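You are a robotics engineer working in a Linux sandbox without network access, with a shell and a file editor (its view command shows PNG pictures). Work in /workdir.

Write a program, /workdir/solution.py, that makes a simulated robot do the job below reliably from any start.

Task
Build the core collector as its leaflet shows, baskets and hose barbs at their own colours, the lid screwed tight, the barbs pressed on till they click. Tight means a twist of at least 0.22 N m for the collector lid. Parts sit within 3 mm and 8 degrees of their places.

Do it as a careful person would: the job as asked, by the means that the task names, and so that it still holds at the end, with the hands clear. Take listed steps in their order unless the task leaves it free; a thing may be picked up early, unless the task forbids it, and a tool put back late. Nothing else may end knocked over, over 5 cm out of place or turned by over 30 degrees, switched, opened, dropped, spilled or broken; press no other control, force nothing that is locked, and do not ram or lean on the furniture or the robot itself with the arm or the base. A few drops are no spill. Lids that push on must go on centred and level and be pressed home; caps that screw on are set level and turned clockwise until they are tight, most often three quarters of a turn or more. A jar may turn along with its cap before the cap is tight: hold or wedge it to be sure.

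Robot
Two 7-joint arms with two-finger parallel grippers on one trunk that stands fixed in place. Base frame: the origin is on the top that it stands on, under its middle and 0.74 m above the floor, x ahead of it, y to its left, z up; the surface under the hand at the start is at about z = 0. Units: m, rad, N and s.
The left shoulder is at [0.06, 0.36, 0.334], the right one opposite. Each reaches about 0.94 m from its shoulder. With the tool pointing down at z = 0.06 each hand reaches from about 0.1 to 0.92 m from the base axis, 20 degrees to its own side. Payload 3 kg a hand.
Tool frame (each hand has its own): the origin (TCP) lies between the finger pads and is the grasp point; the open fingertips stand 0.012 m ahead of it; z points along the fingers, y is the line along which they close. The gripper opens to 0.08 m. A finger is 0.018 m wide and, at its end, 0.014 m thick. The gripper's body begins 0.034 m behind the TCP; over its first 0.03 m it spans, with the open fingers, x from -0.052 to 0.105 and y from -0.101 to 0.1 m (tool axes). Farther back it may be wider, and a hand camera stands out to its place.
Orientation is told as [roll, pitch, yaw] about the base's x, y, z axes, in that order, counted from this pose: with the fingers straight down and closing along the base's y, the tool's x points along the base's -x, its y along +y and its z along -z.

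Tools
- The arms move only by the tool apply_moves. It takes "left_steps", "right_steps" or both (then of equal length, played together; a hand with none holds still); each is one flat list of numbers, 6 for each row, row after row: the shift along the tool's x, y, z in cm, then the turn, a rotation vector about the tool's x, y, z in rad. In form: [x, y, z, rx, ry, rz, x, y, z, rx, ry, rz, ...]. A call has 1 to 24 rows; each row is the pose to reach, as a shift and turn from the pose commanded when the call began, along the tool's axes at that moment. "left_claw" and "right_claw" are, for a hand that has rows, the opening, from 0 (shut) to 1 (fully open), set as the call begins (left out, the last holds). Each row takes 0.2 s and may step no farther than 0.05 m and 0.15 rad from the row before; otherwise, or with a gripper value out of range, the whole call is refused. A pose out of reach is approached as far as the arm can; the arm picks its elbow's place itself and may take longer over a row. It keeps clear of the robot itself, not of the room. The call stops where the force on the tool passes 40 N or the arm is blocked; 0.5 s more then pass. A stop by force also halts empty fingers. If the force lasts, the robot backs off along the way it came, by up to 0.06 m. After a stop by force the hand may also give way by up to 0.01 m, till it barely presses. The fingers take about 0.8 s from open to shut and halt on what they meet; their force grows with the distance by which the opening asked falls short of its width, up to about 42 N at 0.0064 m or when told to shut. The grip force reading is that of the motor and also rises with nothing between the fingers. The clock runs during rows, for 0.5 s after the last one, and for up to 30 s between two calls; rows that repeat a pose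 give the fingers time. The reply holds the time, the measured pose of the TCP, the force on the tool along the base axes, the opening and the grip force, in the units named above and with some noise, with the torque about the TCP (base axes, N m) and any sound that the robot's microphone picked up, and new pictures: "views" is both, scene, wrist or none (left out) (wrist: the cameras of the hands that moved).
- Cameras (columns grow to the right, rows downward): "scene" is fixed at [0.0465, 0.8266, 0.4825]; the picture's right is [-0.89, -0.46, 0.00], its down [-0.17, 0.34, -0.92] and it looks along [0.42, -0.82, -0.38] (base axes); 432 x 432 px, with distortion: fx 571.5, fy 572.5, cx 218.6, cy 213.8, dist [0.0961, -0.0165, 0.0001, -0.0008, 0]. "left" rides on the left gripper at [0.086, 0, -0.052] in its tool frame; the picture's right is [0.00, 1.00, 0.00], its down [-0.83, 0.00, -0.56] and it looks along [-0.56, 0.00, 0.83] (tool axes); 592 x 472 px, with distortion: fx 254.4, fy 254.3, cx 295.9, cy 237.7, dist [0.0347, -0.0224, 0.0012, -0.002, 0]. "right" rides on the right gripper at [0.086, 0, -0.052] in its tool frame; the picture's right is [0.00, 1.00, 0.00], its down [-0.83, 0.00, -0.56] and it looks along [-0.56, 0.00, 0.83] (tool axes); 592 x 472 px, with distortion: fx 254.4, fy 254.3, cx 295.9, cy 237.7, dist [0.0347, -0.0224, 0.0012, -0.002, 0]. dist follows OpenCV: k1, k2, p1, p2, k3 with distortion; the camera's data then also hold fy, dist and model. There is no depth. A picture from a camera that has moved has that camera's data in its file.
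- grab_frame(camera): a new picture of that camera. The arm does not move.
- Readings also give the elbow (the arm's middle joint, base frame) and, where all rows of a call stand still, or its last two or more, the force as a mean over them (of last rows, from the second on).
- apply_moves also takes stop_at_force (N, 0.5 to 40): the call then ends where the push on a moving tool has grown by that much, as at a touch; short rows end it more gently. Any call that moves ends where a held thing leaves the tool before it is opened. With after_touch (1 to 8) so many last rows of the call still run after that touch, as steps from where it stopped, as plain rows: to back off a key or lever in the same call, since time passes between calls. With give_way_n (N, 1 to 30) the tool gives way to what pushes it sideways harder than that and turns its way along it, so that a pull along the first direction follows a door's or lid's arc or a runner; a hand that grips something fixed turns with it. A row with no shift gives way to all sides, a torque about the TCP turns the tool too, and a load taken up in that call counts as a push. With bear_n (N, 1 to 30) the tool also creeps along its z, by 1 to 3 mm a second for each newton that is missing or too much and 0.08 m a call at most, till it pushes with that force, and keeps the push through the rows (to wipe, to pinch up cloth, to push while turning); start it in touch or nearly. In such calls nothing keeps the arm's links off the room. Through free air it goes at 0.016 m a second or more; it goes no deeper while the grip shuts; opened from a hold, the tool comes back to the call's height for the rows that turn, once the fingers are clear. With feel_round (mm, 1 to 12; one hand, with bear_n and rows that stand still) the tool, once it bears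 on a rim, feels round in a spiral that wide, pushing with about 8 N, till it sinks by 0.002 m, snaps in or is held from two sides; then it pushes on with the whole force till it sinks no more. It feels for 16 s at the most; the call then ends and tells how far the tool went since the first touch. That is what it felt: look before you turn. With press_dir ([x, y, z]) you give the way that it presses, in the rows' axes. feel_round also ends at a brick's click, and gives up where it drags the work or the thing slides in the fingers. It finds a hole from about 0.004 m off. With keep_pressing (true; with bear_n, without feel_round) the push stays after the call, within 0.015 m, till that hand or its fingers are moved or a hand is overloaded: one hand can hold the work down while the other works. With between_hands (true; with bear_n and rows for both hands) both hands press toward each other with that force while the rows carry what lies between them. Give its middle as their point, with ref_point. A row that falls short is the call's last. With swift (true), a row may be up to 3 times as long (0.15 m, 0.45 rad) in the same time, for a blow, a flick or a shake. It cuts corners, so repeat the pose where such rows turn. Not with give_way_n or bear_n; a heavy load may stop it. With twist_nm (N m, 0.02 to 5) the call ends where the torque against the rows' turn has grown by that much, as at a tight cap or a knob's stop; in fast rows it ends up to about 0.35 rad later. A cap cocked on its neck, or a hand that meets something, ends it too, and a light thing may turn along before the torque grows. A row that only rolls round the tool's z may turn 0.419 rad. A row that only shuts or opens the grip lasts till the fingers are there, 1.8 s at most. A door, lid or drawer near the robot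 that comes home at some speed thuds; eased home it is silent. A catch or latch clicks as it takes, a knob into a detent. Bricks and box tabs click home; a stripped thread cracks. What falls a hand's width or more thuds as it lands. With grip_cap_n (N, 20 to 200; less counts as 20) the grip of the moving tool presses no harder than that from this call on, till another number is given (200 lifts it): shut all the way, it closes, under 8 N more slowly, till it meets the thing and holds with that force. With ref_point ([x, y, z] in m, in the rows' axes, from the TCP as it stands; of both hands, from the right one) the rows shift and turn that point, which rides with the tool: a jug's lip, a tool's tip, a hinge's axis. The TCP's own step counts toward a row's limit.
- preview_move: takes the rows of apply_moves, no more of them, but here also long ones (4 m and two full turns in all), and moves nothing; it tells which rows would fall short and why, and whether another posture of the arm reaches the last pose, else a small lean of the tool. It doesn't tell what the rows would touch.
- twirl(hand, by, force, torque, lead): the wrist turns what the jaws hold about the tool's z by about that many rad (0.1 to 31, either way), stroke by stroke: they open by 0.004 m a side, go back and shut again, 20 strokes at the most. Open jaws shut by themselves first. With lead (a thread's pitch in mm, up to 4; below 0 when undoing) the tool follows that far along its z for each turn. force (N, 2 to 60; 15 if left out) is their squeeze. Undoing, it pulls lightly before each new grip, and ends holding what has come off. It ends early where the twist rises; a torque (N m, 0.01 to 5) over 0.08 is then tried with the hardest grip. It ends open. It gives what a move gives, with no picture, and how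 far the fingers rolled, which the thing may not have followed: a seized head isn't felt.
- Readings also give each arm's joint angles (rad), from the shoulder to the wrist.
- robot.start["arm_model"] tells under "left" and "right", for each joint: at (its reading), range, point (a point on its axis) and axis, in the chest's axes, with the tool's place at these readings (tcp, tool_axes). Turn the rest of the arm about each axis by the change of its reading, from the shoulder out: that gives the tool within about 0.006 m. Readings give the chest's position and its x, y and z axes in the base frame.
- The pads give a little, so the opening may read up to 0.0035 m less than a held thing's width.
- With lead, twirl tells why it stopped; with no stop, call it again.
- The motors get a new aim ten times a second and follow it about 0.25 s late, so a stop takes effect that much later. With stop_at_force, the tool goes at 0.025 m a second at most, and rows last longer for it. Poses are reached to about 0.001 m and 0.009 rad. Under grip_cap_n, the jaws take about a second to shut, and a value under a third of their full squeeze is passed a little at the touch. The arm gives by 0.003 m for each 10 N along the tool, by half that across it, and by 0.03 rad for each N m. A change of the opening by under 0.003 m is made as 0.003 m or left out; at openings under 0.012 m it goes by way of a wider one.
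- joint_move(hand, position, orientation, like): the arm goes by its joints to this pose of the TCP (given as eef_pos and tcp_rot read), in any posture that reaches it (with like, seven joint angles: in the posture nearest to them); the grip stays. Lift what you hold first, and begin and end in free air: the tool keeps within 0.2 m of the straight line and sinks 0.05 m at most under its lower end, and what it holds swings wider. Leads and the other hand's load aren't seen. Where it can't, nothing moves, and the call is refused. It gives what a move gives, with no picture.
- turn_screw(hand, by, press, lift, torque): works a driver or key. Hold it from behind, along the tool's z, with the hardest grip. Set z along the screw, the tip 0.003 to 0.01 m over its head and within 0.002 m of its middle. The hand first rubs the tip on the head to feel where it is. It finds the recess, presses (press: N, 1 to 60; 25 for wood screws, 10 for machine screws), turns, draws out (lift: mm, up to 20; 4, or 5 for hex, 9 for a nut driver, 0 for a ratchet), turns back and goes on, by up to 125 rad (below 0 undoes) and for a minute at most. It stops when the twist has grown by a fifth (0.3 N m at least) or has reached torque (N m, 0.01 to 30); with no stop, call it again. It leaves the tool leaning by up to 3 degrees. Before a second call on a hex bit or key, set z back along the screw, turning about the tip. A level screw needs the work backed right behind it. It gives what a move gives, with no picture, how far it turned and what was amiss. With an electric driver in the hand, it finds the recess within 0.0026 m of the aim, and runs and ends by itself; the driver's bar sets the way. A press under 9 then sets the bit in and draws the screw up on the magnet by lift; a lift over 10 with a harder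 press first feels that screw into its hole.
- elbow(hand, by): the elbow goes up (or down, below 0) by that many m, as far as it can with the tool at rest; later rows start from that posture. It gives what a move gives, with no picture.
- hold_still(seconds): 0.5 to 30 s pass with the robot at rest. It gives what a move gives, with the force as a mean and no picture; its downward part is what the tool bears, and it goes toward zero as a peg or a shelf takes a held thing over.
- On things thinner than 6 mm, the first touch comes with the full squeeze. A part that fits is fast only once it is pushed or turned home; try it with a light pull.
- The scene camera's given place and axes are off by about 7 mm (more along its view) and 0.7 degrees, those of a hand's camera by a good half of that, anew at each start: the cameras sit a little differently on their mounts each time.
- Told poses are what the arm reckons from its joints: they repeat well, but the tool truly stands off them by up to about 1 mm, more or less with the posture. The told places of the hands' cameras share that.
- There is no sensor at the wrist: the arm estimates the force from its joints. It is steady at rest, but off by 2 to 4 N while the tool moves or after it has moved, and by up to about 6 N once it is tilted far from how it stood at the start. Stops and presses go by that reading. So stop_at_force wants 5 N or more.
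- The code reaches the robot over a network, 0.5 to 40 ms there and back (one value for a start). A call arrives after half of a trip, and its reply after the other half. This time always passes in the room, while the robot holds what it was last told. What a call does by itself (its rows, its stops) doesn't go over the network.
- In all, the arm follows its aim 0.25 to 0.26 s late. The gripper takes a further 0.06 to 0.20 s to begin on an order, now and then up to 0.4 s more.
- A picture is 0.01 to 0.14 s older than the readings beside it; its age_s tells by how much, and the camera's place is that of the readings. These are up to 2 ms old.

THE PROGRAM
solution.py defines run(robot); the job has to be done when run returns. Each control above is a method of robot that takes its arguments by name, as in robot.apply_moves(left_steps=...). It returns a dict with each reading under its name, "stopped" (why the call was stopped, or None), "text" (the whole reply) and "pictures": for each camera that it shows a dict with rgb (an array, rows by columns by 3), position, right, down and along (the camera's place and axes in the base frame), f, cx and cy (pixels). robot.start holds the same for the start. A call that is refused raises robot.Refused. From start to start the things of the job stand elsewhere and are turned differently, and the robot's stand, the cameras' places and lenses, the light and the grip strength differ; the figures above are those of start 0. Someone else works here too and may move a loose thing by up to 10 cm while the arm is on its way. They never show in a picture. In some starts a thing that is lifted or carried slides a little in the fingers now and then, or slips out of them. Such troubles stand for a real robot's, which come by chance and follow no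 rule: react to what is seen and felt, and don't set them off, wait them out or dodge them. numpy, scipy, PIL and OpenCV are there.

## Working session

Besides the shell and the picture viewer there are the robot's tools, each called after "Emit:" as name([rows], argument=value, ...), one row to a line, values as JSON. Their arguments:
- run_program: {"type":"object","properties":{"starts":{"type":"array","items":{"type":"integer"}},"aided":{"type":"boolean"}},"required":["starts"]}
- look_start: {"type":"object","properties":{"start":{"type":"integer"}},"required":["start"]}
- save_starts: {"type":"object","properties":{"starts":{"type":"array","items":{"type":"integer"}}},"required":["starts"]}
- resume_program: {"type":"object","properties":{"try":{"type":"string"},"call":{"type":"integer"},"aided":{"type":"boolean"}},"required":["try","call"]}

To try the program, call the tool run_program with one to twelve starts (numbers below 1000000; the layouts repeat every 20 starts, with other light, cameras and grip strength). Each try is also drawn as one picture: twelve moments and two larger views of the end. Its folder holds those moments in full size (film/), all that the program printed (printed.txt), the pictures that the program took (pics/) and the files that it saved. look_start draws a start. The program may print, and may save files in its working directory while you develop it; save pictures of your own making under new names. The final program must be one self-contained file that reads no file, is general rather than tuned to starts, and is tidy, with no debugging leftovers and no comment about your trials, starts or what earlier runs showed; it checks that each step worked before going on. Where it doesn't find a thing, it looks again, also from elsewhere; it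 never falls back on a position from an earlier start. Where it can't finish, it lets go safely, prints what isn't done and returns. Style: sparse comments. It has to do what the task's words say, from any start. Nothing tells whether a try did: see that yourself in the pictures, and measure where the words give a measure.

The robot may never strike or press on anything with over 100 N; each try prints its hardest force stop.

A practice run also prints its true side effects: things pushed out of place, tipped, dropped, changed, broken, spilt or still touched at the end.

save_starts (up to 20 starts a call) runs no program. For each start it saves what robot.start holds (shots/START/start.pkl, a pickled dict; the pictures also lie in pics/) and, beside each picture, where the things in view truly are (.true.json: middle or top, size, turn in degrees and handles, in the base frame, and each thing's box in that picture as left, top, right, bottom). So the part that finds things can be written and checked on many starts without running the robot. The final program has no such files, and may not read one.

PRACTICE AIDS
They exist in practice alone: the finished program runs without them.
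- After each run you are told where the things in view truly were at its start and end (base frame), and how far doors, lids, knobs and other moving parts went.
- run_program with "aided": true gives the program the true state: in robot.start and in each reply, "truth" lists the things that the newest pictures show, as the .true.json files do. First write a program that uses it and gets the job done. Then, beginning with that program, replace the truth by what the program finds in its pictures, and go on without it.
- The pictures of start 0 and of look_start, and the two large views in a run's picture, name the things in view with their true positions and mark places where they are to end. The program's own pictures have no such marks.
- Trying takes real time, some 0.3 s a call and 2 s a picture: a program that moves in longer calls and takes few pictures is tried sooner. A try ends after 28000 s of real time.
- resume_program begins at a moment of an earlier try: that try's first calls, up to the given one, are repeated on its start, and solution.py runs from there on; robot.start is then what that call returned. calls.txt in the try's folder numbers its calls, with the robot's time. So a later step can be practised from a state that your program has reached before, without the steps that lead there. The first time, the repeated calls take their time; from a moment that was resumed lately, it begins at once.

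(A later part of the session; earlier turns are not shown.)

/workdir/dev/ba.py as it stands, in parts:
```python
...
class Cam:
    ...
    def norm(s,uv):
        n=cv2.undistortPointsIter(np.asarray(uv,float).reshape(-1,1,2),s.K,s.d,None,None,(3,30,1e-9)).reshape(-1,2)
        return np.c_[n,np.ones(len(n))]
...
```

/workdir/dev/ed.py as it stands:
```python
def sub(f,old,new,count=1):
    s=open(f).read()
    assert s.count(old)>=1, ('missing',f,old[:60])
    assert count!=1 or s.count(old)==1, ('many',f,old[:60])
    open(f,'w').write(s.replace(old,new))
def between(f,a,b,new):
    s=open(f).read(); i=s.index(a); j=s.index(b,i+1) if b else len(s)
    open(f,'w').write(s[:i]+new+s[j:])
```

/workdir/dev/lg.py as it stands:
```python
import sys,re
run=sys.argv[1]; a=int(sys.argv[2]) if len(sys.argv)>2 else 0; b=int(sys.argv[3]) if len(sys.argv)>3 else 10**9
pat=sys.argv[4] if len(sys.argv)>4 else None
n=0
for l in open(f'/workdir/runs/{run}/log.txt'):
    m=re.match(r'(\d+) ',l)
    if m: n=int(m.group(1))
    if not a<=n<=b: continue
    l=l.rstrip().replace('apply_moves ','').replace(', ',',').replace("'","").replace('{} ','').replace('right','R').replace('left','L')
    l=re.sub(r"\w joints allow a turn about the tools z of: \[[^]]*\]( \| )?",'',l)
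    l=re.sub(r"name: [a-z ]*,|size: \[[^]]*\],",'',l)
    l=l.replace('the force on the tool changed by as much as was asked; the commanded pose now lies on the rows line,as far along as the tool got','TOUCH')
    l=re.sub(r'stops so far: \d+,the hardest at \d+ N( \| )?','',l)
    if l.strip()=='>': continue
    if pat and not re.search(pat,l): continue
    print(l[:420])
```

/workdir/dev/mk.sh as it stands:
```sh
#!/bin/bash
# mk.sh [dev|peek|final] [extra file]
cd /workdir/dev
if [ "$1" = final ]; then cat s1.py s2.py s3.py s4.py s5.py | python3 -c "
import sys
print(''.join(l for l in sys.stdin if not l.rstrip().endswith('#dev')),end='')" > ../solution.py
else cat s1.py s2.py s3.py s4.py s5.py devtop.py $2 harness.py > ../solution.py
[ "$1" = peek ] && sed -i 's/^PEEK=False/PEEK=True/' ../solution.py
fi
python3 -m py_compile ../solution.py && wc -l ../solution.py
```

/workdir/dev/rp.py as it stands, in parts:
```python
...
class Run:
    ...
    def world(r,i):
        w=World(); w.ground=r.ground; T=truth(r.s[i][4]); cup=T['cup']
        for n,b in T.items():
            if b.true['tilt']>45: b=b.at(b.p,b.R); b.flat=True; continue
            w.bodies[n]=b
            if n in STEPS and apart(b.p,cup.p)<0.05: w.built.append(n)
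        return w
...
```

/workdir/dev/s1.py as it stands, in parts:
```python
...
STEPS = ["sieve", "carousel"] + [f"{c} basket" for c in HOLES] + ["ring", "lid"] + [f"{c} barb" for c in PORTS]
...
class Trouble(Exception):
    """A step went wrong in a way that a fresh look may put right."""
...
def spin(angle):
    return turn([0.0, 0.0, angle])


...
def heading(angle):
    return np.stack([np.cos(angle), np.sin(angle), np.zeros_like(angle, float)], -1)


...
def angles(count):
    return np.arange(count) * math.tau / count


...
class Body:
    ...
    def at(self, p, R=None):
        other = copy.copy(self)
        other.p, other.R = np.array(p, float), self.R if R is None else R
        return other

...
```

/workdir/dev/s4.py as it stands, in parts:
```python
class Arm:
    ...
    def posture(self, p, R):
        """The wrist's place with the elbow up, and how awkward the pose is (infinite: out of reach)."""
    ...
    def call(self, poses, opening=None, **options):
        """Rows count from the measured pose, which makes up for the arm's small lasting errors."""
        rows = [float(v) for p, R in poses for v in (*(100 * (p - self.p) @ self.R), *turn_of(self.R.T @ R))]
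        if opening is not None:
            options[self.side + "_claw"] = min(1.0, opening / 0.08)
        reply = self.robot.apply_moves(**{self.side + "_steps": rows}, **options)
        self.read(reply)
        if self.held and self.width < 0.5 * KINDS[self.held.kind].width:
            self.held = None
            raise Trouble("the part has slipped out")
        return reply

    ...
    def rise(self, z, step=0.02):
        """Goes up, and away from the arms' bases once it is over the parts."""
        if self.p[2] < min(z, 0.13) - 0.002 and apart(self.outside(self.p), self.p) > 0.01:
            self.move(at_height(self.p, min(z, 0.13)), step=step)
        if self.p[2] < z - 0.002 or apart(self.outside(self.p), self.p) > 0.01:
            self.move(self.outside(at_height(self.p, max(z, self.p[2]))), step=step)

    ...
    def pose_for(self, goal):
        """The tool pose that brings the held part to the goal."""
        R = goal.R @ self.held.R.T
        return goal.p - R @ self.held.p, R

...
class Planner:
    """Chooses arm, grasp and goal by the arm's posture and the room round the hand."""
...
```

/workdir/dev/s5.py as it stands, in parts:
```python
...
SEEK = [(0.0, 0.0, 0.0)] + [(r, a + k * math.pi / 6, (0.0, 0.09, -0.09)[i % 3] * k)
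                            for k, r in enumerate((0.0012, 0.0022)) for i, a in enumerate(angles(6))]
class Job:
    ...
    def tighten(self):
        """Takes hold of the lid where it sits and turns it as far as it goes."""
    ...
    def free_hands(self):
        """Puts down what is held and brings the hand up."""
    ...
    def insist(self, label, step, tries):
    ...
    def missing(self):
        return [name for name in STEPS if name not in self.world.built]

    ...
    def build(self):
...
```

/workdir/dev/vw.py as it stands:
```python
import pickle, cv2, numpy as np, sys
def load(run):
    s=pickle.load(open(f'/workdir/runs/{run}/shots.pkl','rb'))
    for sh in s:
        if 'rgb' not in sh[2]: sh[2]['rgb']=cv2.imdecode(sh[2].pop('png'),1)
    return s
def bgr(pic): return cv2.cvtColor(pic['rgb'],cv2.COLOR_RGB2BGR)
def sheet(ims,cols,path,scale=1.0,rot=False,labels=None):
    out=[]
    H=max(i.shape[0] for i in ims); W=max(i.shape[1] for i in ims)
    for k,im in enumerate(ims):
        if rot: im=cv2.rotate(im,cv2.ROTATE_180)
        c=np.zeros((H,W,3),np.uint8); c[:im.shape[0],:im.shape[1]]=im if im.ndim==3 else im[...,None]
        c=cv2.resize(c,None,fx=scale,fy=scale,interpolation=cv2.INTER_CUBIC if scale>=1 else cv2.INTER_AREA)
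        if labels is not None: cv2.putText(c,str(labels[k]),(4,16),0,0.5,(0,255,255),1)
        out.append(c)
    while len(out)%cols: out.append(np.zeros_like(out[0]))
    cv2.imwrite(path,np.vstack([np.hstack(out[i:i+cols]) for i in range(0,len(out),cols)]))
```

```bash
cd /workdir/dev; cat s5.py
```

```text
STATIONS = ((0.40, 0.20, 0.0), (0.36, 0.34, 0.4), (0.42, 0.18, -0.8))
# Shifts and turns to try when a part does not go in at once.
SEEK = [(0.0, 0.0, 0.0)] + [(r, a + k * math.pi / 6, (0.0, 0.09, -0.09)[i % 3] * k)
                            for k, r in enumerate((0.0012, 0.0022)) for i, a in enumerate(angles(6))]


class Job:
    def __init__(self, robot):
        self.arms = [Arm(robot, side) for side in ("left", "right")]
        self.arm = self.arms[1]
        self.world = World()
        self.planner = Planner(self.world, self.arms)
        self.hints, self.last_grasp, self.lodged = [], None, False

    def use(self, arm):
        for other in self.arms:
            if other is not arm or arm.twisted:
                other.park()
        arm.unpark()
        self.arm = arm

    def overview(self, x, y, yaw):
        middle = self.world.ground.middle[1] / 2 if self.world.ground else 0.0
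        for arm in self.arms:
            arm.rise(0.2, 0.035)
        for arm in sorted(self.arms, key=lambda a: a.sign * a.p[1]):
            arm.unpark()
            arm.move([x, middle + arm.sign * y, 0.31], tool_axes(arm.sign * yaw, 0.36), step=0.045)
        return [arm.look() for arm in self.arms]

    def calibrate(self, arm):
        """Finds how the camera sits on the hand, from four views of the empty cup."""
        self.use(arm)
        cup, views = self.world["cup"], []
        for swing, past, z, pitch in ((0.0, 0.0, 0.15, 0.5), (-1.2, 0.02, 0.14, 0), (0.3, 0.02, 0.14, 0), (1.8, 0.02, 0.14, 0)):
            yaw = arm.bearing(cup.p) - arm.sign * swing
            arm.move(at_height(cup.p + past * heading(yaw), z), tool_axes(yaw, pitch))
            views.append(arm.look())
        best = Fit(cup, 0.0, 0.0)
        for shift in sorted(itertools.product((0, -0.007, 0.007), repeat=3), key=np.linalg.norm):
            for view in views:
                view.seat(np.r_[shift, 0, 0, 0])
            found = best
            for _ in range(2):
                found = fit(found.body, views, (0.006, 0.006, 0, 0, 0, 0), reaches=(14, 10, 7, 5, 3, 2, 2),
                            mount_spread=(0.005,) * 3 + (0.008,) * 3)
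            note("calib", arm.side, found.body, views[0].mount * 1e3, found.support)  #dev
            if found.support > best.support:
                best, mount = found, views[0].mount
            if best.support > 0.96:
                break
        if best.support < 0.85:
            raise Trouble("the views of the cup do not agree")
        arm.mount, self.world.bodies["cup"] = mount, best.body

    def prepare(self, station):
        views = self.overview(*station)
        for arm, view in zip(self.arms, views):
            arm.gain = white_balance(view)
            view.balance(arm.gain)
        if not any(self.world.follow("cup", [view]) for view in sorted(views, key=lambda v: abs(v.p[1]))):
            raise Trouble("the cup is not to be seen")
        for arm, view in zip(self.arms, views):
            self.calibrate(arm)
            view.seat(arm.mount)
        for name in SEARCH_ORDER:
            if name in (SEARCH_ORDER[0], SEARCH_ORDER[4]):
                self.world.ground = Ground(views, self.world.bodies.values())
            self.world.search(name, views)

    def survey(self, wanted):
        """Looks the whole place over again, from further stations while the wanted part is missing."""
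        world = self.world
        loose = [name for name in SEARCH_ORDER if name not in world.built]
        before = {name: world.bodies.pop(name) for name in loose if name in world.bodies}
        for station in STATIONS:
            views = self.overview(*station)
            anchored = world.follow("lid" if "lid" in world.built else "cup", views)
            for name, body in before.items():
                if name not in world.bodies and name != wanted:
                    world.confirm(body, views)
            for name in loose:
                if name not in world.bodies:
                    world.search(name, views, [b for b in [*before.values(), *self.hints] if b.name == name])
            if anchored and wanted in world.bodies:
                return

    def travel(self, p, R, opening=None):
        """Goes up, over everything and down to the pose."""
        arm = self.arm
        hand = hand_points(round(opening or arm.width, 3))
        if arm.held:
            hand = np.vstack([hand, arm.held.world(arm.held.skin())])
        name = arm.held.name if arm.held else None
        near = apart(arm.p, p) < 0.03 and np.linalg.norm(turn_of(arm.R.T @ R)) < 0.3
        via = p if near else arm.outside(p)
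        if not near:
            arm.rise(0.13)
            # A leaning hand that swings round may meet an arm's base; then it turns with the fingers down.
            if any(arm.posture(*pose)[1] == math.inf for pose in arm.path(at_height(via, 0.15), R, 0.03, 0.3)[:-1]):
                note("detour")  #dev
                arm.rise(0.2)
                arm.move(arm.p, tool_axes(arm.yaw_at(arm.p, arm.R)))
                arm.move(at_height(via, 0.2), tool_axes(arm.yaw_at(p, R)))
        for z in np.arange(max(p[2], 0.13), 0.26, 0.02):
            way = arm.path(at_height(via, z), R, 0.03, 0.3)
            if all(self.planner.room(at_height(q, z) + hand @ S.T, name) > 0.015 for q, S in way[:-1]):
                break
        if not near:
            arm.rise(z)
            arm.move(at_height(via, z), R, opening=opening)
        if near or apart(via, p) > 0.003:
            arm.move(at_height(p, max(p[2], arm.p[2])), R, step=0.02, opening=opening)
        if arm.p[2] > p[2] + 0.003:
            arm.move(p, R, step=0.02)

    def approach(self, name, grasps, goals, may_clear=True):
        """Hovers over the part until a close look bears out the plan."""
        world = self.world
        for _ in range(4):
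            body = world[name]
            plan = self.planner.plan(body, grasps(body), goals(body))
            if not plan.goal:
                if not may_clear:
                    raise Trouble(f"there is no room to grasp the {name}")
                blocker = self.planner.blocker(body, grasps(body), goals(body))
                self.set_down(self.take(blocker.name, top_grasps, self.planner.resting_goals, False).goal)
                continue
            note("plan", body, plan.arm.side, round(plan.cost, 1), plan.grasp.p * 1e3, plan.grasp.opening, "goal", plan.goal.p * 1e3)  #dev
            self.use(plan.arm)
            self.last_grasp, p = (plan.arm, body.R @ plan.grasp.R), body.world(plan.grasp.p)
            tops = [b.world(b.skin())[:, 2].max() for b in world.bodies.values() if apart(b.p, p) < b.radius + 0.05]
            hover, views = at_height(p, max(p[2] + 0.04, max(tops) + 0.03, 0.085)), []
            tag("near " + name)  #dev
            self.travel(hover + 0.065 * UP, body.R @ plan.grasp.R, plan.grasp.opening)
            views.append(self.arm.look())
            self.arm.move(hover, body.R @ plan.grasp.R, step=0.02)
            views.append(self.arm.look())
            if not (world.confirm(body, views[1:]) and world.confirm(body, views) or world.search(name, views[1:])):
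                raise Trouble("it is not where it was")
            if apart(world[name].middle, body.middle) < 0.006 and np.linalg.norm(turn_of(world[name].R @ body.R.T)) < 0.2:
                return plan
        raise Trouble("it is seen somewhere else each time")

    def reach_down(self, body, grasp):
        arm, p, R = self.arm, body.world(grasp.p), body.R @ grasp.R
        arm.move(at_height(p, arm.p[2]), R)
        if arm.sink(p + 0.01 * UP, R, step=0.004, force=8) > 0.004 or arm.sink(p, R, step=0.002) > 0.003:
            raise Trouble("something is in the fingers' way")

    def close_on(self, body, grasp):
        """Gives the body as the closing fingers have centred it."""
        arm = self.arm
        self.reach_down(body, grasp)
        arm.grip(0.0)
        if abs(arm.width - KINDS[body.kind].width - grasp.extra) > 0.0035:
            raise Trouble("the fingers did not close on it")
        return body.at(body.p + (arm.p - body.world(grasp.p)) @ arm.R[:, 1] * arm.R[:, 1])

    def take(self, name, grasps, goals, may_clear=True):
        plan = self.approach(name, grasps, goals, may_clear)
        arm, body = self.arm, self.close_on(self.world[name], plan.grasp)
        p = arm.p
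        arm.hold(body)
        self.hints = [self.world.bodies.pop(name)]
        if not arm.attempt(p + 0.03 * UP, step=0.005, stop_at_force=12):
            arm.move(p, step=0.003)
            self.let_go()
            self.lodged = True
            raise Trouble("it is held fast")
        return plan

    def check_hold(self, view):
        """Refits the part in the hand where it has slid, or where its markings tell more than the grasp did."""
        arm, body = self.arm, self.arm.carried()
        marked = body.kind in ("carousel", "ring")
        close, slid = (fit(body, [view], spread, self.world.others(body.name), arm.R, arm.p, reaches) for spread, reaches in (
            ((0.001, 0.0005, 0.001, 0.015, 0.02, 0.03 * marked), (6, 4, 3, 2, 2)),
            ((0.002, 0.0005, 0.008, 0.02, 0.06, 0.1 * marked), (24, 16, 10, 6, 4, 2, 2))))
        found = slid if slid.support > close.support + 0.05 else close
        marks = [[*tube.at, z] for tube in body.tubes if tube.edges for z in (tube.foot, tube.top)]
        shift = np.linalg.norm(view.project(found.body.world(marks)) - view.project(body.world(marks)), axis=1).max()
        note("hold", body, "fit", found.body, [round(f.support, 2) for f in (close, slid)], round(shift, 1), (found.body.p - body.p) @ arm.R * 1e3)  #dev
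        if found.support < 0.4:
            raise Trouble("it does not lie in the fingers as it should")
        if shift > 4.5 or marked:
            arm.hold(found.body)

    def let_go(self):
        arm, body = self.arm, self.arm.carried()
        arm.held, self.hints = None, [body]
        self.world.bodies[body.name] = body
        arm.grip(KINDS[body.kind].release + max(0.0, arm.width - KINDS[body.kind].width))
        arm.move(arm.p + 0.025 * UP, step=0.006)

    def set_down(self, goal):
        arm = self.arm
        p, R = arm.pose_for(goal)
        self.travel(p + 0.04 * UP, R)
        arm.sink(p + 0.008 * UP, R, step=0.004, force=8)
        arm.sink(p - 0.0005 * UP, R, step=0.001, force=6)
        self.let_go()
        self.world.bodies[goal.name] = self.world.at_rest(self.world[goal.name])

    def tell_ends(self, name):
        """Looks at one end of a lying basket, to learn which is its pierced top."""
        grasp = self.approach(name, lambda body: [g for g in side_grasps(body) if abs(g.R[2, 2]) < 0.3],
                              lambda body: [(body, 0.0)]).grasp
        body = self.world[name]
        self.arm.sink(body.world(grasp.p) + 0.015 * UP, step=0.004, force=8)
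        tag("end " + name)  #dev
        view = self.arm.look()
        if not self.world.confirm(body, [view]):
            raise Trouble("it is not where it was")
        body = self.world[name]
        if pierced(view, body) != (body.local(view.p)[2] > 0):
            self.world.bodies[name] = body.at(body.world(body.height * UP), lying(body.pointing + math.pi))

    def stand_up(self, name):
        world, planner, basket = self.world, self.planner, name.endswith("basket")
        if basket:
            self.tell_ends(name)
        if planner.plan(world[name], steep_grasps(world[name]), planner.standing_goals(world[name])).cost > 4:
            self.set_down(self.take(name, top_grasps, planner.lying_goals).goal)
        self.set_down(self.take(name, steep_grasps, planner.standing_goals).goal)
        if basket:
            tag("stood " + name)  #dev
            views = self.two_looks(at_height(world[name].p, 0.095))
            if not world.confirm(world[name], views):
                raise Trouble("it did not stay standing")
            if not any(pierced(view, world[name]) for view in views):
                self.set_down(self.take(name, top_grasps, lambda body: planner.resting_goals(body, 0.7)).goal)
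                raise Trouble("it stood on its top")

    def line_up(self, plan):
        """Looks at the collector and at the part in hand; gives the goal as it then stands."""
        arm, world, goal = self.arm, self.world, plan.goal
        anchor = {"basket": "carousel", "barb": "lid"}.get(goal.kind, "cup")
        entry = KINDS[goal.kind].entry
        for _ in range(3):
            seat = world.seat(goal.name)
            p, R = arm.pose_for(goal.at(at_height(goal.p, max(entry, 0.066) + 0.02)))
            self.travel(p - 0.045 * goal.wide * unit(at_height(R[:, 0], 0.0)), R)
            tag("off " + goal.name)  #dev
            views = [arm.look()]
            self.check_hold(views[0])
            if not world.follow(anchor, views):
                raise Trouble(f"the {anchor} is not where it was")
            if apart(world.seat(goal.name).p, seat.p) < 0.006:
                break
            goal = self.planner.best_goal(arm, plan.grasp, self.planner.seats(goal), arm.yaw_at(arm.p, arm.R)).goal
            if not goal:
                raise Trouble("its place can't be reached with this grasp")
        goal = goal.at(at_height(world.seat(goal.name).p, goal.p[2]))
        arm.move(*arm.pose_for(goal.at(at_height(goal.p, max(entry, 0.066) + 0.02))), step=0.015)
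        arm.sink(*arm.pose_for(goal.at(at_height(goal.p, entry + 0.01))), step=0.004, force=8)
        tag("over " + goal.name)  #dev
        views.append(arm.look())
        self.check_hold(views[1])
        if not goal.wide:
            world.follow(anchor, views)
        return goal.at(at_height(world.seat(goal.name).p, goal.p[2]))

    def insert(self, goal, home):
        """Lowers the part until its foot is below the height home, feeling round where it lands on an edge."""
        arm, entry = self.arm, KINDS[goal.kind].entry
        depth = goal.p[2] - (0.007 if goal.kind == "ring" else 0.001)
        for reach, way, twist in SEEK:
            aim = goal.at(goal.p + reach * heading(way), spin(twist * (goal.kind == "carousel")) @ goal.R)
            for gap in (0.006, 0.004, 0.002):
                arm.attempt(*arm.pose_for(aim.at(at_height(aim.p, entry + gap))), step=0.002, stop_at_force=8)
            note("entry", arm.carried(), "aim", aim.p * 1e3); peek(arm)  #dev
            arm.sink(*arm.pose_for(aim.at(at_height(aim.p, depth))), force=12 if goal.kind == "barb" else 7)
            entry = arm.carried().p[2]
            note("sunk", arm.carried(), arm.force); peek(arm)  #dev
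            if entry < home:
                return
            arm.move(arm.p + 0.005 * UP, step=0.002)
        raise Trouble("it does not go in")

    def screw(self, loosely):
        """Runs the lid down by that angle with the jaws just spanning its knob, then grips it and turns on
        until it has twice stopped the wrist."""
        arm, lid = self.arm, self.world["lid"]
        axis, low, turned, stops = arm.p, arm.easy_yaw(arm.p) - 1.6, 0.0, 0
        while stops < 2:
            if turned > LID_TURN + 4:
                raise Trouble("the lid does not get tight")
            yaw, firm = arm.yaw_at(arm.p, arm.R), turned > loosely - 0.1
            if yaw < low + 0.8:
                yaw += FACET * math.floor((low + 3.3 - yaw) / FACET)
            p = at_height(axis, max(axis[2] - LID_LEAD * turned, LID_TIGHT + KINDS["lid"].hold))
            arm.grip(KINDS["lid"].release)
            for _ in range(2):
                arm.move(p, tool_axes(yaw), swing=0.25)
            arm.grip(0.0 if firm else KNOB_SPAN, grip_cap_n=28)
            if abs(arm.width - KINDS["lid"].width) > 0.0035:
                raise Trouble("the fingers did not close on the knob")
            stroke = 0.7 if firm else min(yaw - low, loosely - turned)
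            free = arm.attempt(arm.p - LID_LEAD * stroke * UP, spin(-stroke) @ arm.R, swing=0.03 if firm else 0.13, twist_nm=0.3)
            stroke = yaw - arm.yaw_at(arm.p, arm.R)
            turned += stroke
            stops = 0 if free or not firm else 1 if stroke > 0.2 else stops + 1
            if not free and stroke < 0.2:
                loosely = 0.0
            self.world.bodies["lid"] = lid.at(at_height(lid.p, LID_TIGHT), spin(-turned) @ righted(lid.R))
            note("stroke", round(math.degrees(turned)), free, stops, arm.force, arm.width); peek(arm, "lid", "cup")  #dev
        arm.grip(KINDS["lid"].release, grip_cap_n=200)
        arm.move(arm.p + 0.035 * UP, step=0.006)

    def tighten(self):
        """Takes hold of the lid where it sits and turns it as far as it goes."""
        world, lid = self.world, self.world["lid"]
        plan = self.planner.plan(lid, top_grasps(lid), [(lid.at(lid.p, spin(-0.3) @ lid.R), 0.0)])
        if not plan.goal:
            raise Trouble("there is no room to grasp the lid")
        self.use(plan.arm)
        self.travel(lid.world(plan.grasp.p) + 0.045 * UP, lid.R @ plan.grasp.R, plan.grasp.opening)
        tag("near lid")  #dev
        if not world.follow("lid", [self.arm.look()]) or np.trace(world["lid"].R.T @ lid.R) < 2.9:
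            raise Trouble("the lid is not where it was")
        self.reach_down(world["lid"], plan.grasp)
        self.screw(0.0)

    def press(self, name):
        """Pushes on the barb's tip with the shut fingers, a little harder each time, until it clicks."""
        arm, barb = self.arm, self.world.seat(name)
        p = barb.world(barb.height * UP) - FINGERTIP * arm.R[:, 2]
        self.travel(p + 0.012 * UP, arm.R)
        arm.grip(0.0)
        arm.sink(p - 0.002 * UP, step=0.001, force=6)
        note("touch", (arm.p - p) * 1e3, arm.force)  #dev
        for _ in range(14):
            if arm.clicked or arm.force[2] > 31 or arm.p[2] < p[2] - 0.004:
                break
            arm.attempt(arm.p - 0.001 * UP)
            note("pressed", (arm.p - p) * 1e3, arm.force, arm.clicked)  #dev
        arm.move(arm.p + 0.025 * UP, step=0.004)
        arm.grip(KINDS["barb"].take[0])

    def two_looks(self, p):
        """Close views of a spot from two sides."""
        arm, views = self.arm, []
        yaw = arm.yaw_at(p, arm.R)
        for yaw in (yaw, yaw + math.copysign(1.2, arm.easy_yaw(p) - yaw)):
            spots = [(at_height(p + past * heading(yaw), p[2]), tool_axes(yaw, pitch))
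                     for past, pitch in ((0.0, 0.0), (0.0, -0.2), (0.02, 0.0), (0.0, 0.2), (-0.03, 0.2))]
            self.travel(*min(spots, key=lambda spot: max(1.0, arm.posture(*spot)[1])))
            views.append(arm.look())
        return views

    def inspect(self, name):
        """Checks that the part sits where it belongs, and that the baskets beside it still do."""
        world = self.world
        tag("done " + name)  #dev
        views = self.two_looks(at_height(world.seat(name).p, max(0.125, world[name].p[2] + world[name].height + 0.03)))
        world.follow({"basket": "carousel", "barb": "lid"}.get(world[name].kind, "cup"), views)
        for other in [b.name for b in world.others(name) if b.kind == world[name].kind == "basket" and b.name in world.built]:
            if world.sits(other, views) is False:
                world.built.remove(other)
        if not world.sits(name, views):
            raise Trouble("it does not sit right")
        world.built.append(name)

    def finish(self, name):
        if name.endswith("barb") and not self.arm.clicked:
            self.press(name)
            if not self.arm.clicked:
                raise Trouble("it does not click")
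        self.inspect(name)

    def install(self, name):
        if self.world[name].fallen:
            self.stand_up(name)
        goal = self.line_up(self.take(name, top_grasps, self.planner.seats))
        self.arm.clicked, self.lodged = False, True
        self.insert(goal, {"ring": 0.06, "lid": 0.0535, "barb": 0.089}.get(goal.kind, goal.p[2] + 0.003))
        if goal.kind == "lid":
            self.world.bodies["lid"], self.arm.held = self.arm.carried(), None
            self.screw(LID_TURN - 0.4)
        else:
            self.let_go()
        self.finish(name)

    def free_hands(self):
        """Puts down what is held and brings the hand up."""
        arm = self.arm
        with contextlib.suppress(Trouble):
            if arm.held:
                self.lodged = False
                arm.rise(0.14, 0.006)
                body, held = arm.carried(), arm.held
                grasp = Grasp(-held.p @ held.R, held.R.T, arm.width, extra=arm.width - KINDS[held.kind].width)
                goal = self.planner.best_goal(arm, grasp, self.planner.resting_goals(body), arm.yaw_at(arm.p, arm.R)).goal
                self.set_down(goal or self.hints[0])
        with contextlib.suppress(Trouble):
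            if arm.held:
                arm.sink(at_height(arm.p, FINGERTIP), step=0.003)
        arm.held = None
        with contextlib.suppress(Trouble):
            arm.grip(min(0.08, arm.width + 0.006), grip_cap_n=200)
            arm.rise(0.15, 0.008)

    def insist(self, label, step, tries):
        self.planner.failed = []
        for count in range(tries):
            self.last_grasp = None
            try:
                return step(count)
            except Trouble as trouble:
                print(f"{label}: {trouble}.")
                note("TROUBLE", label, trouble)  #dev
                self.planner.failed += [self.last_grasp] if self.last_grasp else []
                self.free_hands()
        raise Trouble(f"{label} failed {tries} times")

    def missing(self):
        return [name for name in STEPS if name not in self.world.built]

    def step(self, name, count):
        """A part that got into the collector before the trouble is first tried as it is."""
        lodged, self.lodged = self.lodged and count, False
        if lodged:
            self.world.bodies.setdefault(name, self.world.seat(name))
            if name == "lid":
                self.tighten()
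            return self.finish(name)
        if count or name not in self.world.bodies:
            self.survey(name)
        self.install(name)

    def build(self):
        self.insist("first look", lambda count: self.prepare(STATIONS[count % len(STATIONS)]), 4)
        for _ in range(2 * len(STEPS)):
            for name in self.missing()[:1]:
                self.insist(name, functools.partial(self.step, name), 6)
        if not self.missing():
            self.insist("last check of the lid", lambda count: self.tighten(), 2)


def run(robot):
    job = Job(robot)
    try:
        job.build()
    except (Trouble, robot.Refused) as trouble:
        print(f"Stopped: {trouble}.")
    with contextlib.suppress(Trouble, robot.Refused):
        job.free_hands()
        job.arm.rise(0.25)
    print(f"Not done: {', '.join(job.missing())}." if job.missing() else "The collector is built.")
```

```bash
cd /workdir; ls shots | head -30 | tr '\n' ' '; python3 - <<'E'
import json,glob
for s in range(20):
    fs=glob.glob(f'shots/{s}/pics/*.true.json')
    seen=None
    for f in fs:
        d=json.load(open(f))
        it=d if isinstance(d,list) else d.get('things',d)
        for t in it:
            if 'cup' in str(t.get('name','')): seen=t
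    print(s,{k:v for k,v in (seen or {}).items() if k!='box'})
E
cat dev/devtop.py; cat dev/harness.py; cat dev/rep.sh
```

```text
0 1 10 11 12 13 14 15 16 17 18 19 2 3 4 5 6 7 8 9 0 {}
1 {}
2 {}
3 {}
4 {}
5 {}
6 {'name': 'collector cup', 'centre': [0.27, 0.05, 0.038], 'size': [0.136, 0.136, 0.06], 'yaw': -90.0, 'tilt': 0, 'foot_top_z': [0.008, 0.068]}
7 {}
8 {}
9 {}
10 {}
11 {}
12 {}
13 {}
14 {}
15 {}
16 {}
17 {}
18 {}
19 {}


_NAMES={'collector cup':'cup','sieve disc':'sieve','basket carousel':'carousel','seal ring':'ring','collector lid':'lid','vacuum hose barb':'blue barb','probe hose barb':'green barb',**{c+' core basket':c+' basket' for c in HOLES}}
_LONG={v:k for k,v in _NAMES.items()}
def _show(x):
    if isinstance(x, Body):
        s=f"{x.name}({x.p[0]*1e3:.1f},{x.p[1]*1e3:.1f},{x.p[2]*1e3:.1f} t{math.degrees(x.tilt):.0f}"
        if x.kind in KEYED: s+=f" y{math.degrees(math.atan2(x.R[1,0],x.R[0,0])):.0f}"
        t=TAP.T.get(_LONG[x.name])
        if t:
            h={'sieve':.022,'basket':.046,'lid':.054,'barb':.033}.get(x.kind,x.height)
            e=(x.p+x.R[:,2]*h/2-t['centre'])*1e3
            s+=f" |e {e[0]:.1f},{e[1]:.1f},{e[2]:.1f} T{t['tilt']}"+(f" Y{(t['yaw']+270)%360-180:.0f}" if x.kind in KEYED+('cup',) else '')
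        return s+")"
    if isinstance(x, np.ndarray): return "["+",".join(f"{v:.1f}" for v in x.ravel())+"]"
    if isinstance(x, list): return "["+",".join(str(v) for v in x)+"]"
    return str(round(x,3)) if isinstance(x,float) else str(x)
def note(*a): TAP.note(*[_show(x) for x in a])
def tag(t): TAP.tag=t
PEEK=False
def peek(arm,*names):
    if PEEK and TAP.T:
        TAP.tag='peek'; arm.robot.grab_frame(camera=arm.side)
        if arm.held: note("peek",arm.carried())
        for n in names: t=TAP.T[_LONG[n]]; note("true",n,t['centre'],t['yaw'],t['tilt'])


import pickle as _pickle, time as _time, traceback as _tb
class _Tap:
    def __init__(s, robot):
        s._r = robot; s.start = robot.start; s.Refused = robot.Refused
        s.shots = []; s.last = robot.start; s.tag = ""; s.n = 0; s.lines = []
        s.T = {t["name"]: t for t in robot.start.get("truth", [])}
    def note(s, *a):
        s.lines.append("   # " + " ".join(str(x) for x in a))
    def __getattr__(s, name):
        f = getattr(s._r, name)
        def call(*a, **k):
            s.n += 1
            brief = {x: (round(v, 4) if isinstance(v, float) else v) for x, v in k.items() if not x.endswith("_steps")}
            try:
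                r = f(*a, **k)
            except Exception as e:
                s.lines.append(f"{s.n} {name} {brief} RAISED {e}")
                raise
            s.T.update({t["name"]: t for t in r.get("truth") or []})
            if "left_eef_pos" in r:
                s.last = r
                for side in ("left", "right"):
                    if side + "_steps" in k or k.get("hand") == side:
                        rows = len(k.get(side + "_steps", [])) // 6
                        s.lines.append(f"{s.n} t{r['t']:.1f} {name} {side} rows{rows} {brief} p{r[side+'_eef_pos']} r{r[side+'_tcp_rot']} F{r[side+'_ft_force']} M{r[side+'_moment']} w{r[side+'_width']} g{r[side+'_grasp_force']} q{[round(x,1) for x in r[side+'_joint angles']]}")
                txt = [l for l in r["text"].split("\n") if l and not l.startswith(("left_", "right_", "t:", "chest"))]
                if txt and txt != ["Done."]: s.lines.append("      > " + " | ".join(txt)[:700])
            for cam, pic in (r.get("pictures") or {}).items():
                s.lines.append(f"{s.n} picture {len(s.shots)} {cam} {s.tag}")
                s.shots.append((s.tag, cam, pic, {x: v for x, v in s.last.items() if x not in ("pictures", "truth")}, dict(s.T)))
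            return r
        return call
_inner = run
def run(robot):
    tap = _Tap(robot)
    global TAP
    TAP = tap
    try:
        _inner(tap)
    except Exception:
        tap.lines.append(_tb.format_exc()); print(_tb.format_exc()[-600:])
    finally:
        open("log.txt", "w").write("\n".join(tap.lines) + "\n")
        for sh in tap.shots:
            sh[2]["png"] = cv2.imencode(".png", sh[2]["rgb"])[1]
        _pickle.dump([(a, b, {k: v for k, v in c.items() if k != "rgb"}, d, e) for a, b, c, d, e in tap.shots], open("shots.pkl", "wb"))
#!/bin/bash
# rep.sh run : compact report
python3 /workdir/dev/lg.py $1 0 9999 '#|>' 2>/dev/null | grep -v -E "${2:- best | peek | follow | entry |TOUCH|# true|torque grew}" | sed 's/^ *# //; s/ basket//g' | cut -c1-${3:-150}
```

```bash
cd /workdir; python3 - <<'E'
import pickle,glob,re
res={}
for d in sorted(glob.glob('runs/019_*')+glob.glob('runs/025_*')+glob.glob('runs/01[0-8]_*')+glob.glob('runs/02[0-4]_*')):
    s=int(d.split('start')[1])
    if s in res: continue
    try: sh=pickle.load(open(d+'/shots.pkl','rb'))
    except Exception as e: continue
    for x in sh[:3]:
        if len(x)>4 and 'collector cup' in x[4]:
            res[s]=(x[4]['collector cup']['yaw'],x[4]['collector cup']['centre']); break
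for s in sorted(res): print(s,res[s])
E
```

```text
0 (-90.0, [0.27, 0.0, 0.038])
1 (-90.0, [0.27, 0.0, 0.038])
2 (-90.0, [0.27, 0.0, 0.038])
3 (-89.0, [0.268, -0.003, 0.038])
4 (-90.0, [0.27, 0.0, 0.038])
5 (-90.0, [0.27, 0.05, 0.038])
6 (-90.0, [0.27, 0.05, 0.038])
7 (-90.0, [0.22, 0.0, 0.038])
8 (-90.0, [0.27, -0.1, 0.038])
9 (-90.0, [0.27, 0.05, 0.038])
10 (-90.0, [0.27, -0.05, 0.038])
11 (-90.0, [0.27, 0.05, 0.038])
12 (-90.0, [0.27, 0.0, 0.038])
13 (-90.0, [0.27, -0.1, 0.038])
14 (-90.0, [0.27, 0.0, 0.038])
15 (-90.0, [0.27, 0.0, 0.038])
16 (-90.0, [0.27, 0.0, 0.038])
17 (-90.0, [0.27, 0.1, 0.038])
18 (-90.0, [0.27, 0.1, 0.038])
19 (-90.0, [0.27, 0.0, 0.038])
```

```bash
cd /workdir/dev; cat sh.py; grep -n "picture" ../runs/025_start6/log.txt | head -14; cat rp.py | head -60
```

```text
from vw import *
run=sys.argv[1]; ids=[int(x) for x in sys.argv[2].split(',')]
cols=int(sys.argv[3]) if len(sys.argv)>3 else 3
k=float(sys.argv[4]) if len(sys.argv)>4 else 1
box=[int(x) for x in sys.argv[5].split(',')] if len(sys.argv)>5 else [0,0,592,472]
s=load(run)
sheet([bgr(s[i][2])[box[1]:box[3],box[0]:box[2]] for i in ids],cols,'/workdir/v/a.png',scale=k,rot=True,labels=[f'{i} {s[i][0]}' for i in ids])
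7:3 picture 0 left 
10:4 picture 1 right 
20:8 picture 2 left 
25:10 picture 3 left 
30:12 picture 4 left 
35:14 picture 5 left 
49:20 picture 6 right 
54:22 picture 7 right 
59:24 picture 8 right 
64:26 picture 9 right 
85:29 picture 10 right near purple basket
90:31 picture 11 right near purple basket
133:51 picture 12 left near purple basket
136:52 picture 13 right near purple basket
from tl import *
import re
class Run:
    def __init__(r,run):
        r.s=s=load(run); r.log=log=open(f'/workdir/runs/{run}/log.txt').read(); r.M={}; sup={}
        for a,b,c in re.findall(r'# calib (\w+) .*?(\[[^]]*\]) ([\d.]+)',log):
            if float(c)>=sup.get(a,0): sup[a]=float(c); r.M[a]=np.array(eval(b))/1e3
        r.G={x[1]:white_balance(view(x)) for x in s[:2]}
        T=truth(s[12][4]); r.ground=Ground([r.V(0),r.V(1)],[b for b in truth(s[1][4]).values()])
    def V(r,i): return view(r.s[i],r.M[r.s[i][1]],r.G[r.s[i][1]])
    def world(r,i):
        w=World(); w.ground=r.ground; T=truth(r.s[i][4]); cup=T['cup']
        for n,b in T.items():
            if b.true['tilt']>45: b=b.at(b.p,b.R); b.flat=True; continue
            w.bodies[n]=b
            if n in STEPS and apart(b.p,cup.p)<0.05: w.built.append(n)
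        return w
    def pairs(r,prefix):
        s=r.s; i=0
        while i<len(s)-1:
            if re.match(prefix,s[i][0]) and s[i+1][0]==s[i][0] and s[i+1][1]==s[i][1]: yield i; i+=1
            i+=1
RUNS=[os.path.basename(x) for x in sorted(glob.glob('/workdir/runs/019_*'))+sorted(glob.glob('/workdir/runs/018_*'))]
```

```bash
cd /workdir/dev; python3 sh.py 025_start6 3,4,7,8 4 1.7 200,130,400,330
```

```text
(no output)
```

View /workdir/v/a.png

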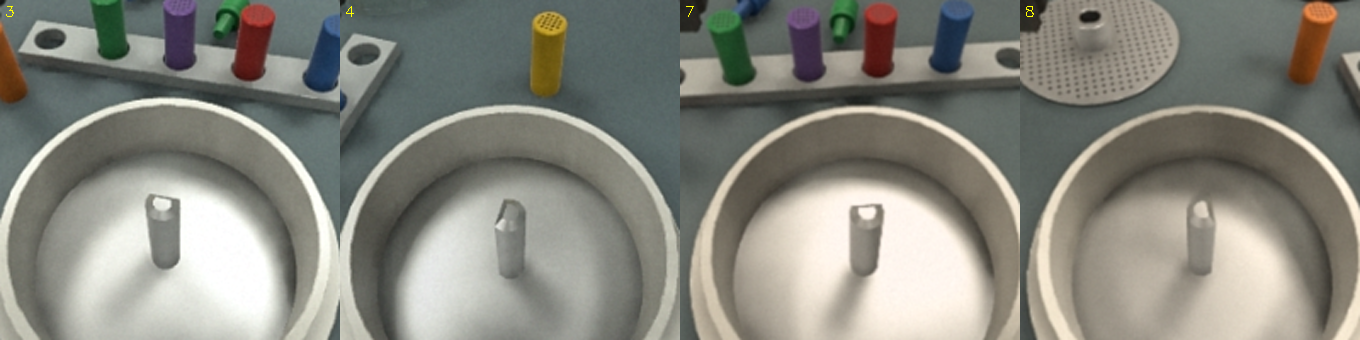

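```bash
cd /workdir; python3 - <<'E'
import pickle,glob,re,numpy as np
for d in sorted(glob.glob('runs/019_*')+glob.glob('runs/025_*')+glob.glob('runs/018_*')+glob.glob('runs/017_*')):
    try: sh=pickle.load(open(d+'/shots.pkl','rb'))
    except Exception as e: continue
    out=[]
    prev=None
    for i,x in enumerate(sh):
        T=x[4]
        if prev:
            for n,t in T.items():
                if n in prev:
                    dd=np.linalg.norm(np.array(t['centre'])-prev[n]['centre'])
                    dz=abs(t['centre'][2]-prev[n]['centre'][2])
                    if dd>0.012 and dz<0.002 and t['centre'][2]<0.04 and abs(t['tilt']-prev[n]['tilt'])<3 and x[0].startswith('near'):
                        out.append(f"{i}:{x[0]}|{n} d{dd*1e3:.0f} dyaw{t['yaw']-prev[n]['yaw']:.0f}")
        prev=T
    c=[x[4]['collector cup'] for x in sh if 'collector cup' in x[4]]
    if c: print(d[5:], 'cup d',round(1e3*np.linalg.norm(np.array(c[0]['centre'])-c[-1]['centre'])),c[-1]['yaw'],out[:3])
E
```

```text
018_start0 cup d 0 -90.0 ['97:near green barb|probe hose barb d182 dyaw46', '109:near blue barb|vacuum hose barb d284 dyaw233']
018_start4 cup d 205 -123.0 []
018_start7 cup d 1 -90.0 ['97:near green barb|probe hose barb d273 dyaw-234', '103:near green barb|probe hose barb d17 dyaw-13']
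019_start1 cup d 1 -90.0 []
019_start12 cup d 11 -104.0 ['82:near ring|seal ring d17 dyaw4', '86:near ring|seal ring d12 dyaw0', '121:near blue barb|vacuum hose barb d206 dyaw-282']
019_start13 cup d 0 -96.0 ['107:near blue barb|vacuum hose barb d229 dyaw-23']
019_start14 cup d 0 -90.0 ['19:near carousel|basket carousel d94 dyaw-2']
019_start15 cup d 1 -91.0 ['98:near green barb|probe hose barb d225 dyaw-306']
019_start16 cup d 0 -90.0 ['20:near carousel|basket carousel d33 dyaw-18', '84:near ring|seal ring d41 dyaw0', '118:near blue barb|vacuum hose barb d154 dyaw-288']
019_start17 cup d 3 -97.0 []
019_start19 cup d 1 -90.0 ['113:near blue barb|vacuum hose barb d55 dyaw0', '115:near blue barb|vacuum hose barb d48 dyaw251', '119:near blue barb|vacuum hose barb d47 dyaw-77']
019_start2 cup d 1 -89.0 ['128:near green barb|probe hose barb d300 dyaw28']
019_start4 cup d 3 -94.0 ['102:near green barb|probe hose barb d53 dyaw17']
019_start5 cup d 2 -118.0 ['102:near green barb|probe hose barb d182 dyaw65', '122:near blue barb|vacuum hose barb d178 dyaw174']
019_start9 cup d 3 -92.0 ['108:near green barb|probe hose barb d202 dyaw-23']
025_start10 cup d 3 -91.0 ['52:near red basket|purple core basket d159 dyaw0', '57:near red basket|red core basket d266 dyaw-293', '89:near blue basket|blue core basket d355 dyaw-168']
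025_start11 cup d 0 -90.0 ['67:near purple basket|purple core basket d114 dyaw164', '81:near purple basket|purple core basket d21 dyaw-9', '106:near green basket|green core basket d103 dyaw-24']
025_start18 cup d 0 -90.0 ['62:near red basket|red core basket d369 dyaw-19', '87:near blue basket|blue core basket d328 dyaw76']
025_start19 cup d 1 -90.0 ['86:near green basket|green core basket d113 dyaw28', '131:near blue barb|vacuum hose barb d178 dyaw162']
025_start3 cup d 0 -90.0 ['39:near yellow basket|yellow core basket d420 dyaw111']
025_start5 cup d 1 -88.0 ['55:near red basket|red core basket d264 dyaw-115', '80:near blue basket|blue core basket d313 dyaw172', '127:near green barb|probe hose barb d180 dyaw66']
025_start6 cup d 2 -90.0 ['63:near purple basket|purple core basket d53 dyaw-11', '124:near green barb|probe hose barb d227 dyaw225', '136:near blue barb|vacuum hose barb d290 dyaw241']
```

```bash
cd /workdir/dev; cp s*.py bak/ 2>/dev/null; mkdir -p bak2; cp s?.py bak2/; python3 - <<'E'
from ed import *
between('s5.py','# Shifts and turns to try','\n\nclass Job','''# Shifts to try where a part does not go in at once, and turns to find the flat of the pin for the carousel.
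SHIFTS = [(np.zeros(3), 0.0)] + [(r * heading(a + k * math.pi / 6), 0.0) for k, r in enumerate((0.0012, 0.0022)) for a in angles(6)]
TWISTS = [(np.zeros(3), side * twist) for twist in np.arange(0.1, math.pi, 0.1) for side in (1, -1)]
''')
E
sed -n 1,10p s5.py; cat ed.py
```

```text
STATIONS = ((0.40, 0.20, 0.0), (0.36, 0.34, 0.4), (0.42, 0.18, -0.8))
# Shifts to try where a part does not go in at once, and turns to find the flat of the pin for the carousel.
SHIFTS = [(np.zeros(3), 0.0)] + [(r * heading(a + k * math.pi / 6), 0.0) for k, r in enumerate((0.0012, 0.0022)) for a in angles(6)]
TWISTS = [(np.zeros(3), side * twist) for twist in np.arange(0.1, math.pi, 0.1) for side in (1, -1)]


class Job:
    def __init__(self, robot):
def sub(f,old,new,count=1):
    s=open(f).read()
    assert s.count(old)>=1, ('missing',f,old[:60])
    assert count!=1 or s.count(old)==1, ('many',f,old[:60])
    open(f,'w').write(s.replace(old,new))
def between(f,a,b,new):
    s=open(f).read(); i=s.index(a); j=s.index(b,i+1) if b else len(s)
    open(f,'w').write(s[:i]+new+s[j:])
```

```bash
cd /workdir/dev; python3 - <<'E'
from ed import *
sub('s5.py','''        for reach, way, twist in SEEK:
            aim = goal.at(goal.p + reach * heading(way), spin(twist * (goal.kind == "carousel")) @ goal.R)
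''','''        for shift, twist in SHIFTS + TWISTS * (goal.kind == "carousel"):
            aim = goal.at(goal.p + shift, spin(twist) @ goal.R)
            if twist and arm.posture(*arm.pose_for(aim))[1] == math.inf:
                continue
''')
sub('s4.py','''        reply = self.robot.apply_moves(**{self.side + "_steps": rows}, **options)
''','''        try:
            reply = self.robot.apply_moves(**{self.side + "_steps": rows}, **options)
        except self.robot.Refused as refusal:
            raise Trouble(f"a move was refused: {refusal}") from None
''')
between('s5.py','''        if not self.missing():
            self.insist("last check''','','''        if self.missing():
            raise Trouble("parts keep coming out of place")
        self.insist("last check of the lid", lambda count: self.tighten(), 2)


def run(robot):
    job = Job(robot)
    try:
        job.build()
        print("The collector is built.")
    except Exception as trouble:
        print(f"Stopped: {trouble}. Not done: {', '.join(job.missing()) or 'last check of the lid'}.")
        if not isinstance(trouble, Trouble): raise  #dev
    job.free_hands()
    with contextlib.suppress(Trouble):
        job.arm.rise(0.25)
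''')
E
cat > e15.py <<'E'


STEPS[:] = STEPS[:3]
_seats = Planner.seats
def _s(self, body):
    r = _seats(self, body)
    if body.kind == "carousel":
        off = {0.0: 0.45, 0.05: -0.72}.get(round(self.world["cup"].p[1] / 0.05) * 0.05, 0.25)
        r = [(g.at(g.p, spin(off)), c) for g, c in r]
    return r
Planner.seats = _s
Job.tighten = lambda self: None
E
./mk.sh peek e15.py; tail -32 s5.py
```

```text
1576 ../solution.py
        """A part that got into the collector before the trouble is first tried as it is."""
        lodged, self.lodged = self.lodged and count, False
        if lodged:
            self.world.bodies.setdefault(name, self.world.seat(name))
            if name == "lid":
                self.tighten()
            return self.finish(name)
        if count or name not in self.world.bodies:
            self.survey(name)
        self.install(name)

    def build(self):
        self.insist("first look", lambda count: self.prepare(STATIONS[count % len(STATIONS)]), 4)
        for _ in range(2 * len(STEPS)):
            for name in self.missing()[:1]:
                self.insist(name, functools.partial(self.step, name), 6)
        if self.missing():
            raise Trouble("parts keep coming out of place")
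        self.insist("last check of the lid", lambda count: self.tighten(), 2)


def run(robot):
    job = Job(robot)
    try:
        job.build()
        print("The collector is built.")
    except Exception as trouble:
        print(f"Stopped: {trouble}. Not done: {', '.join(job.missing()) or 'last check of the lid'}.")
        if not isinstance(trouble, Trouble): raise  #dev
    job.free_hands()
    with contextlib.suppress(Trouble):
        job.arm.rise(0.25)
```

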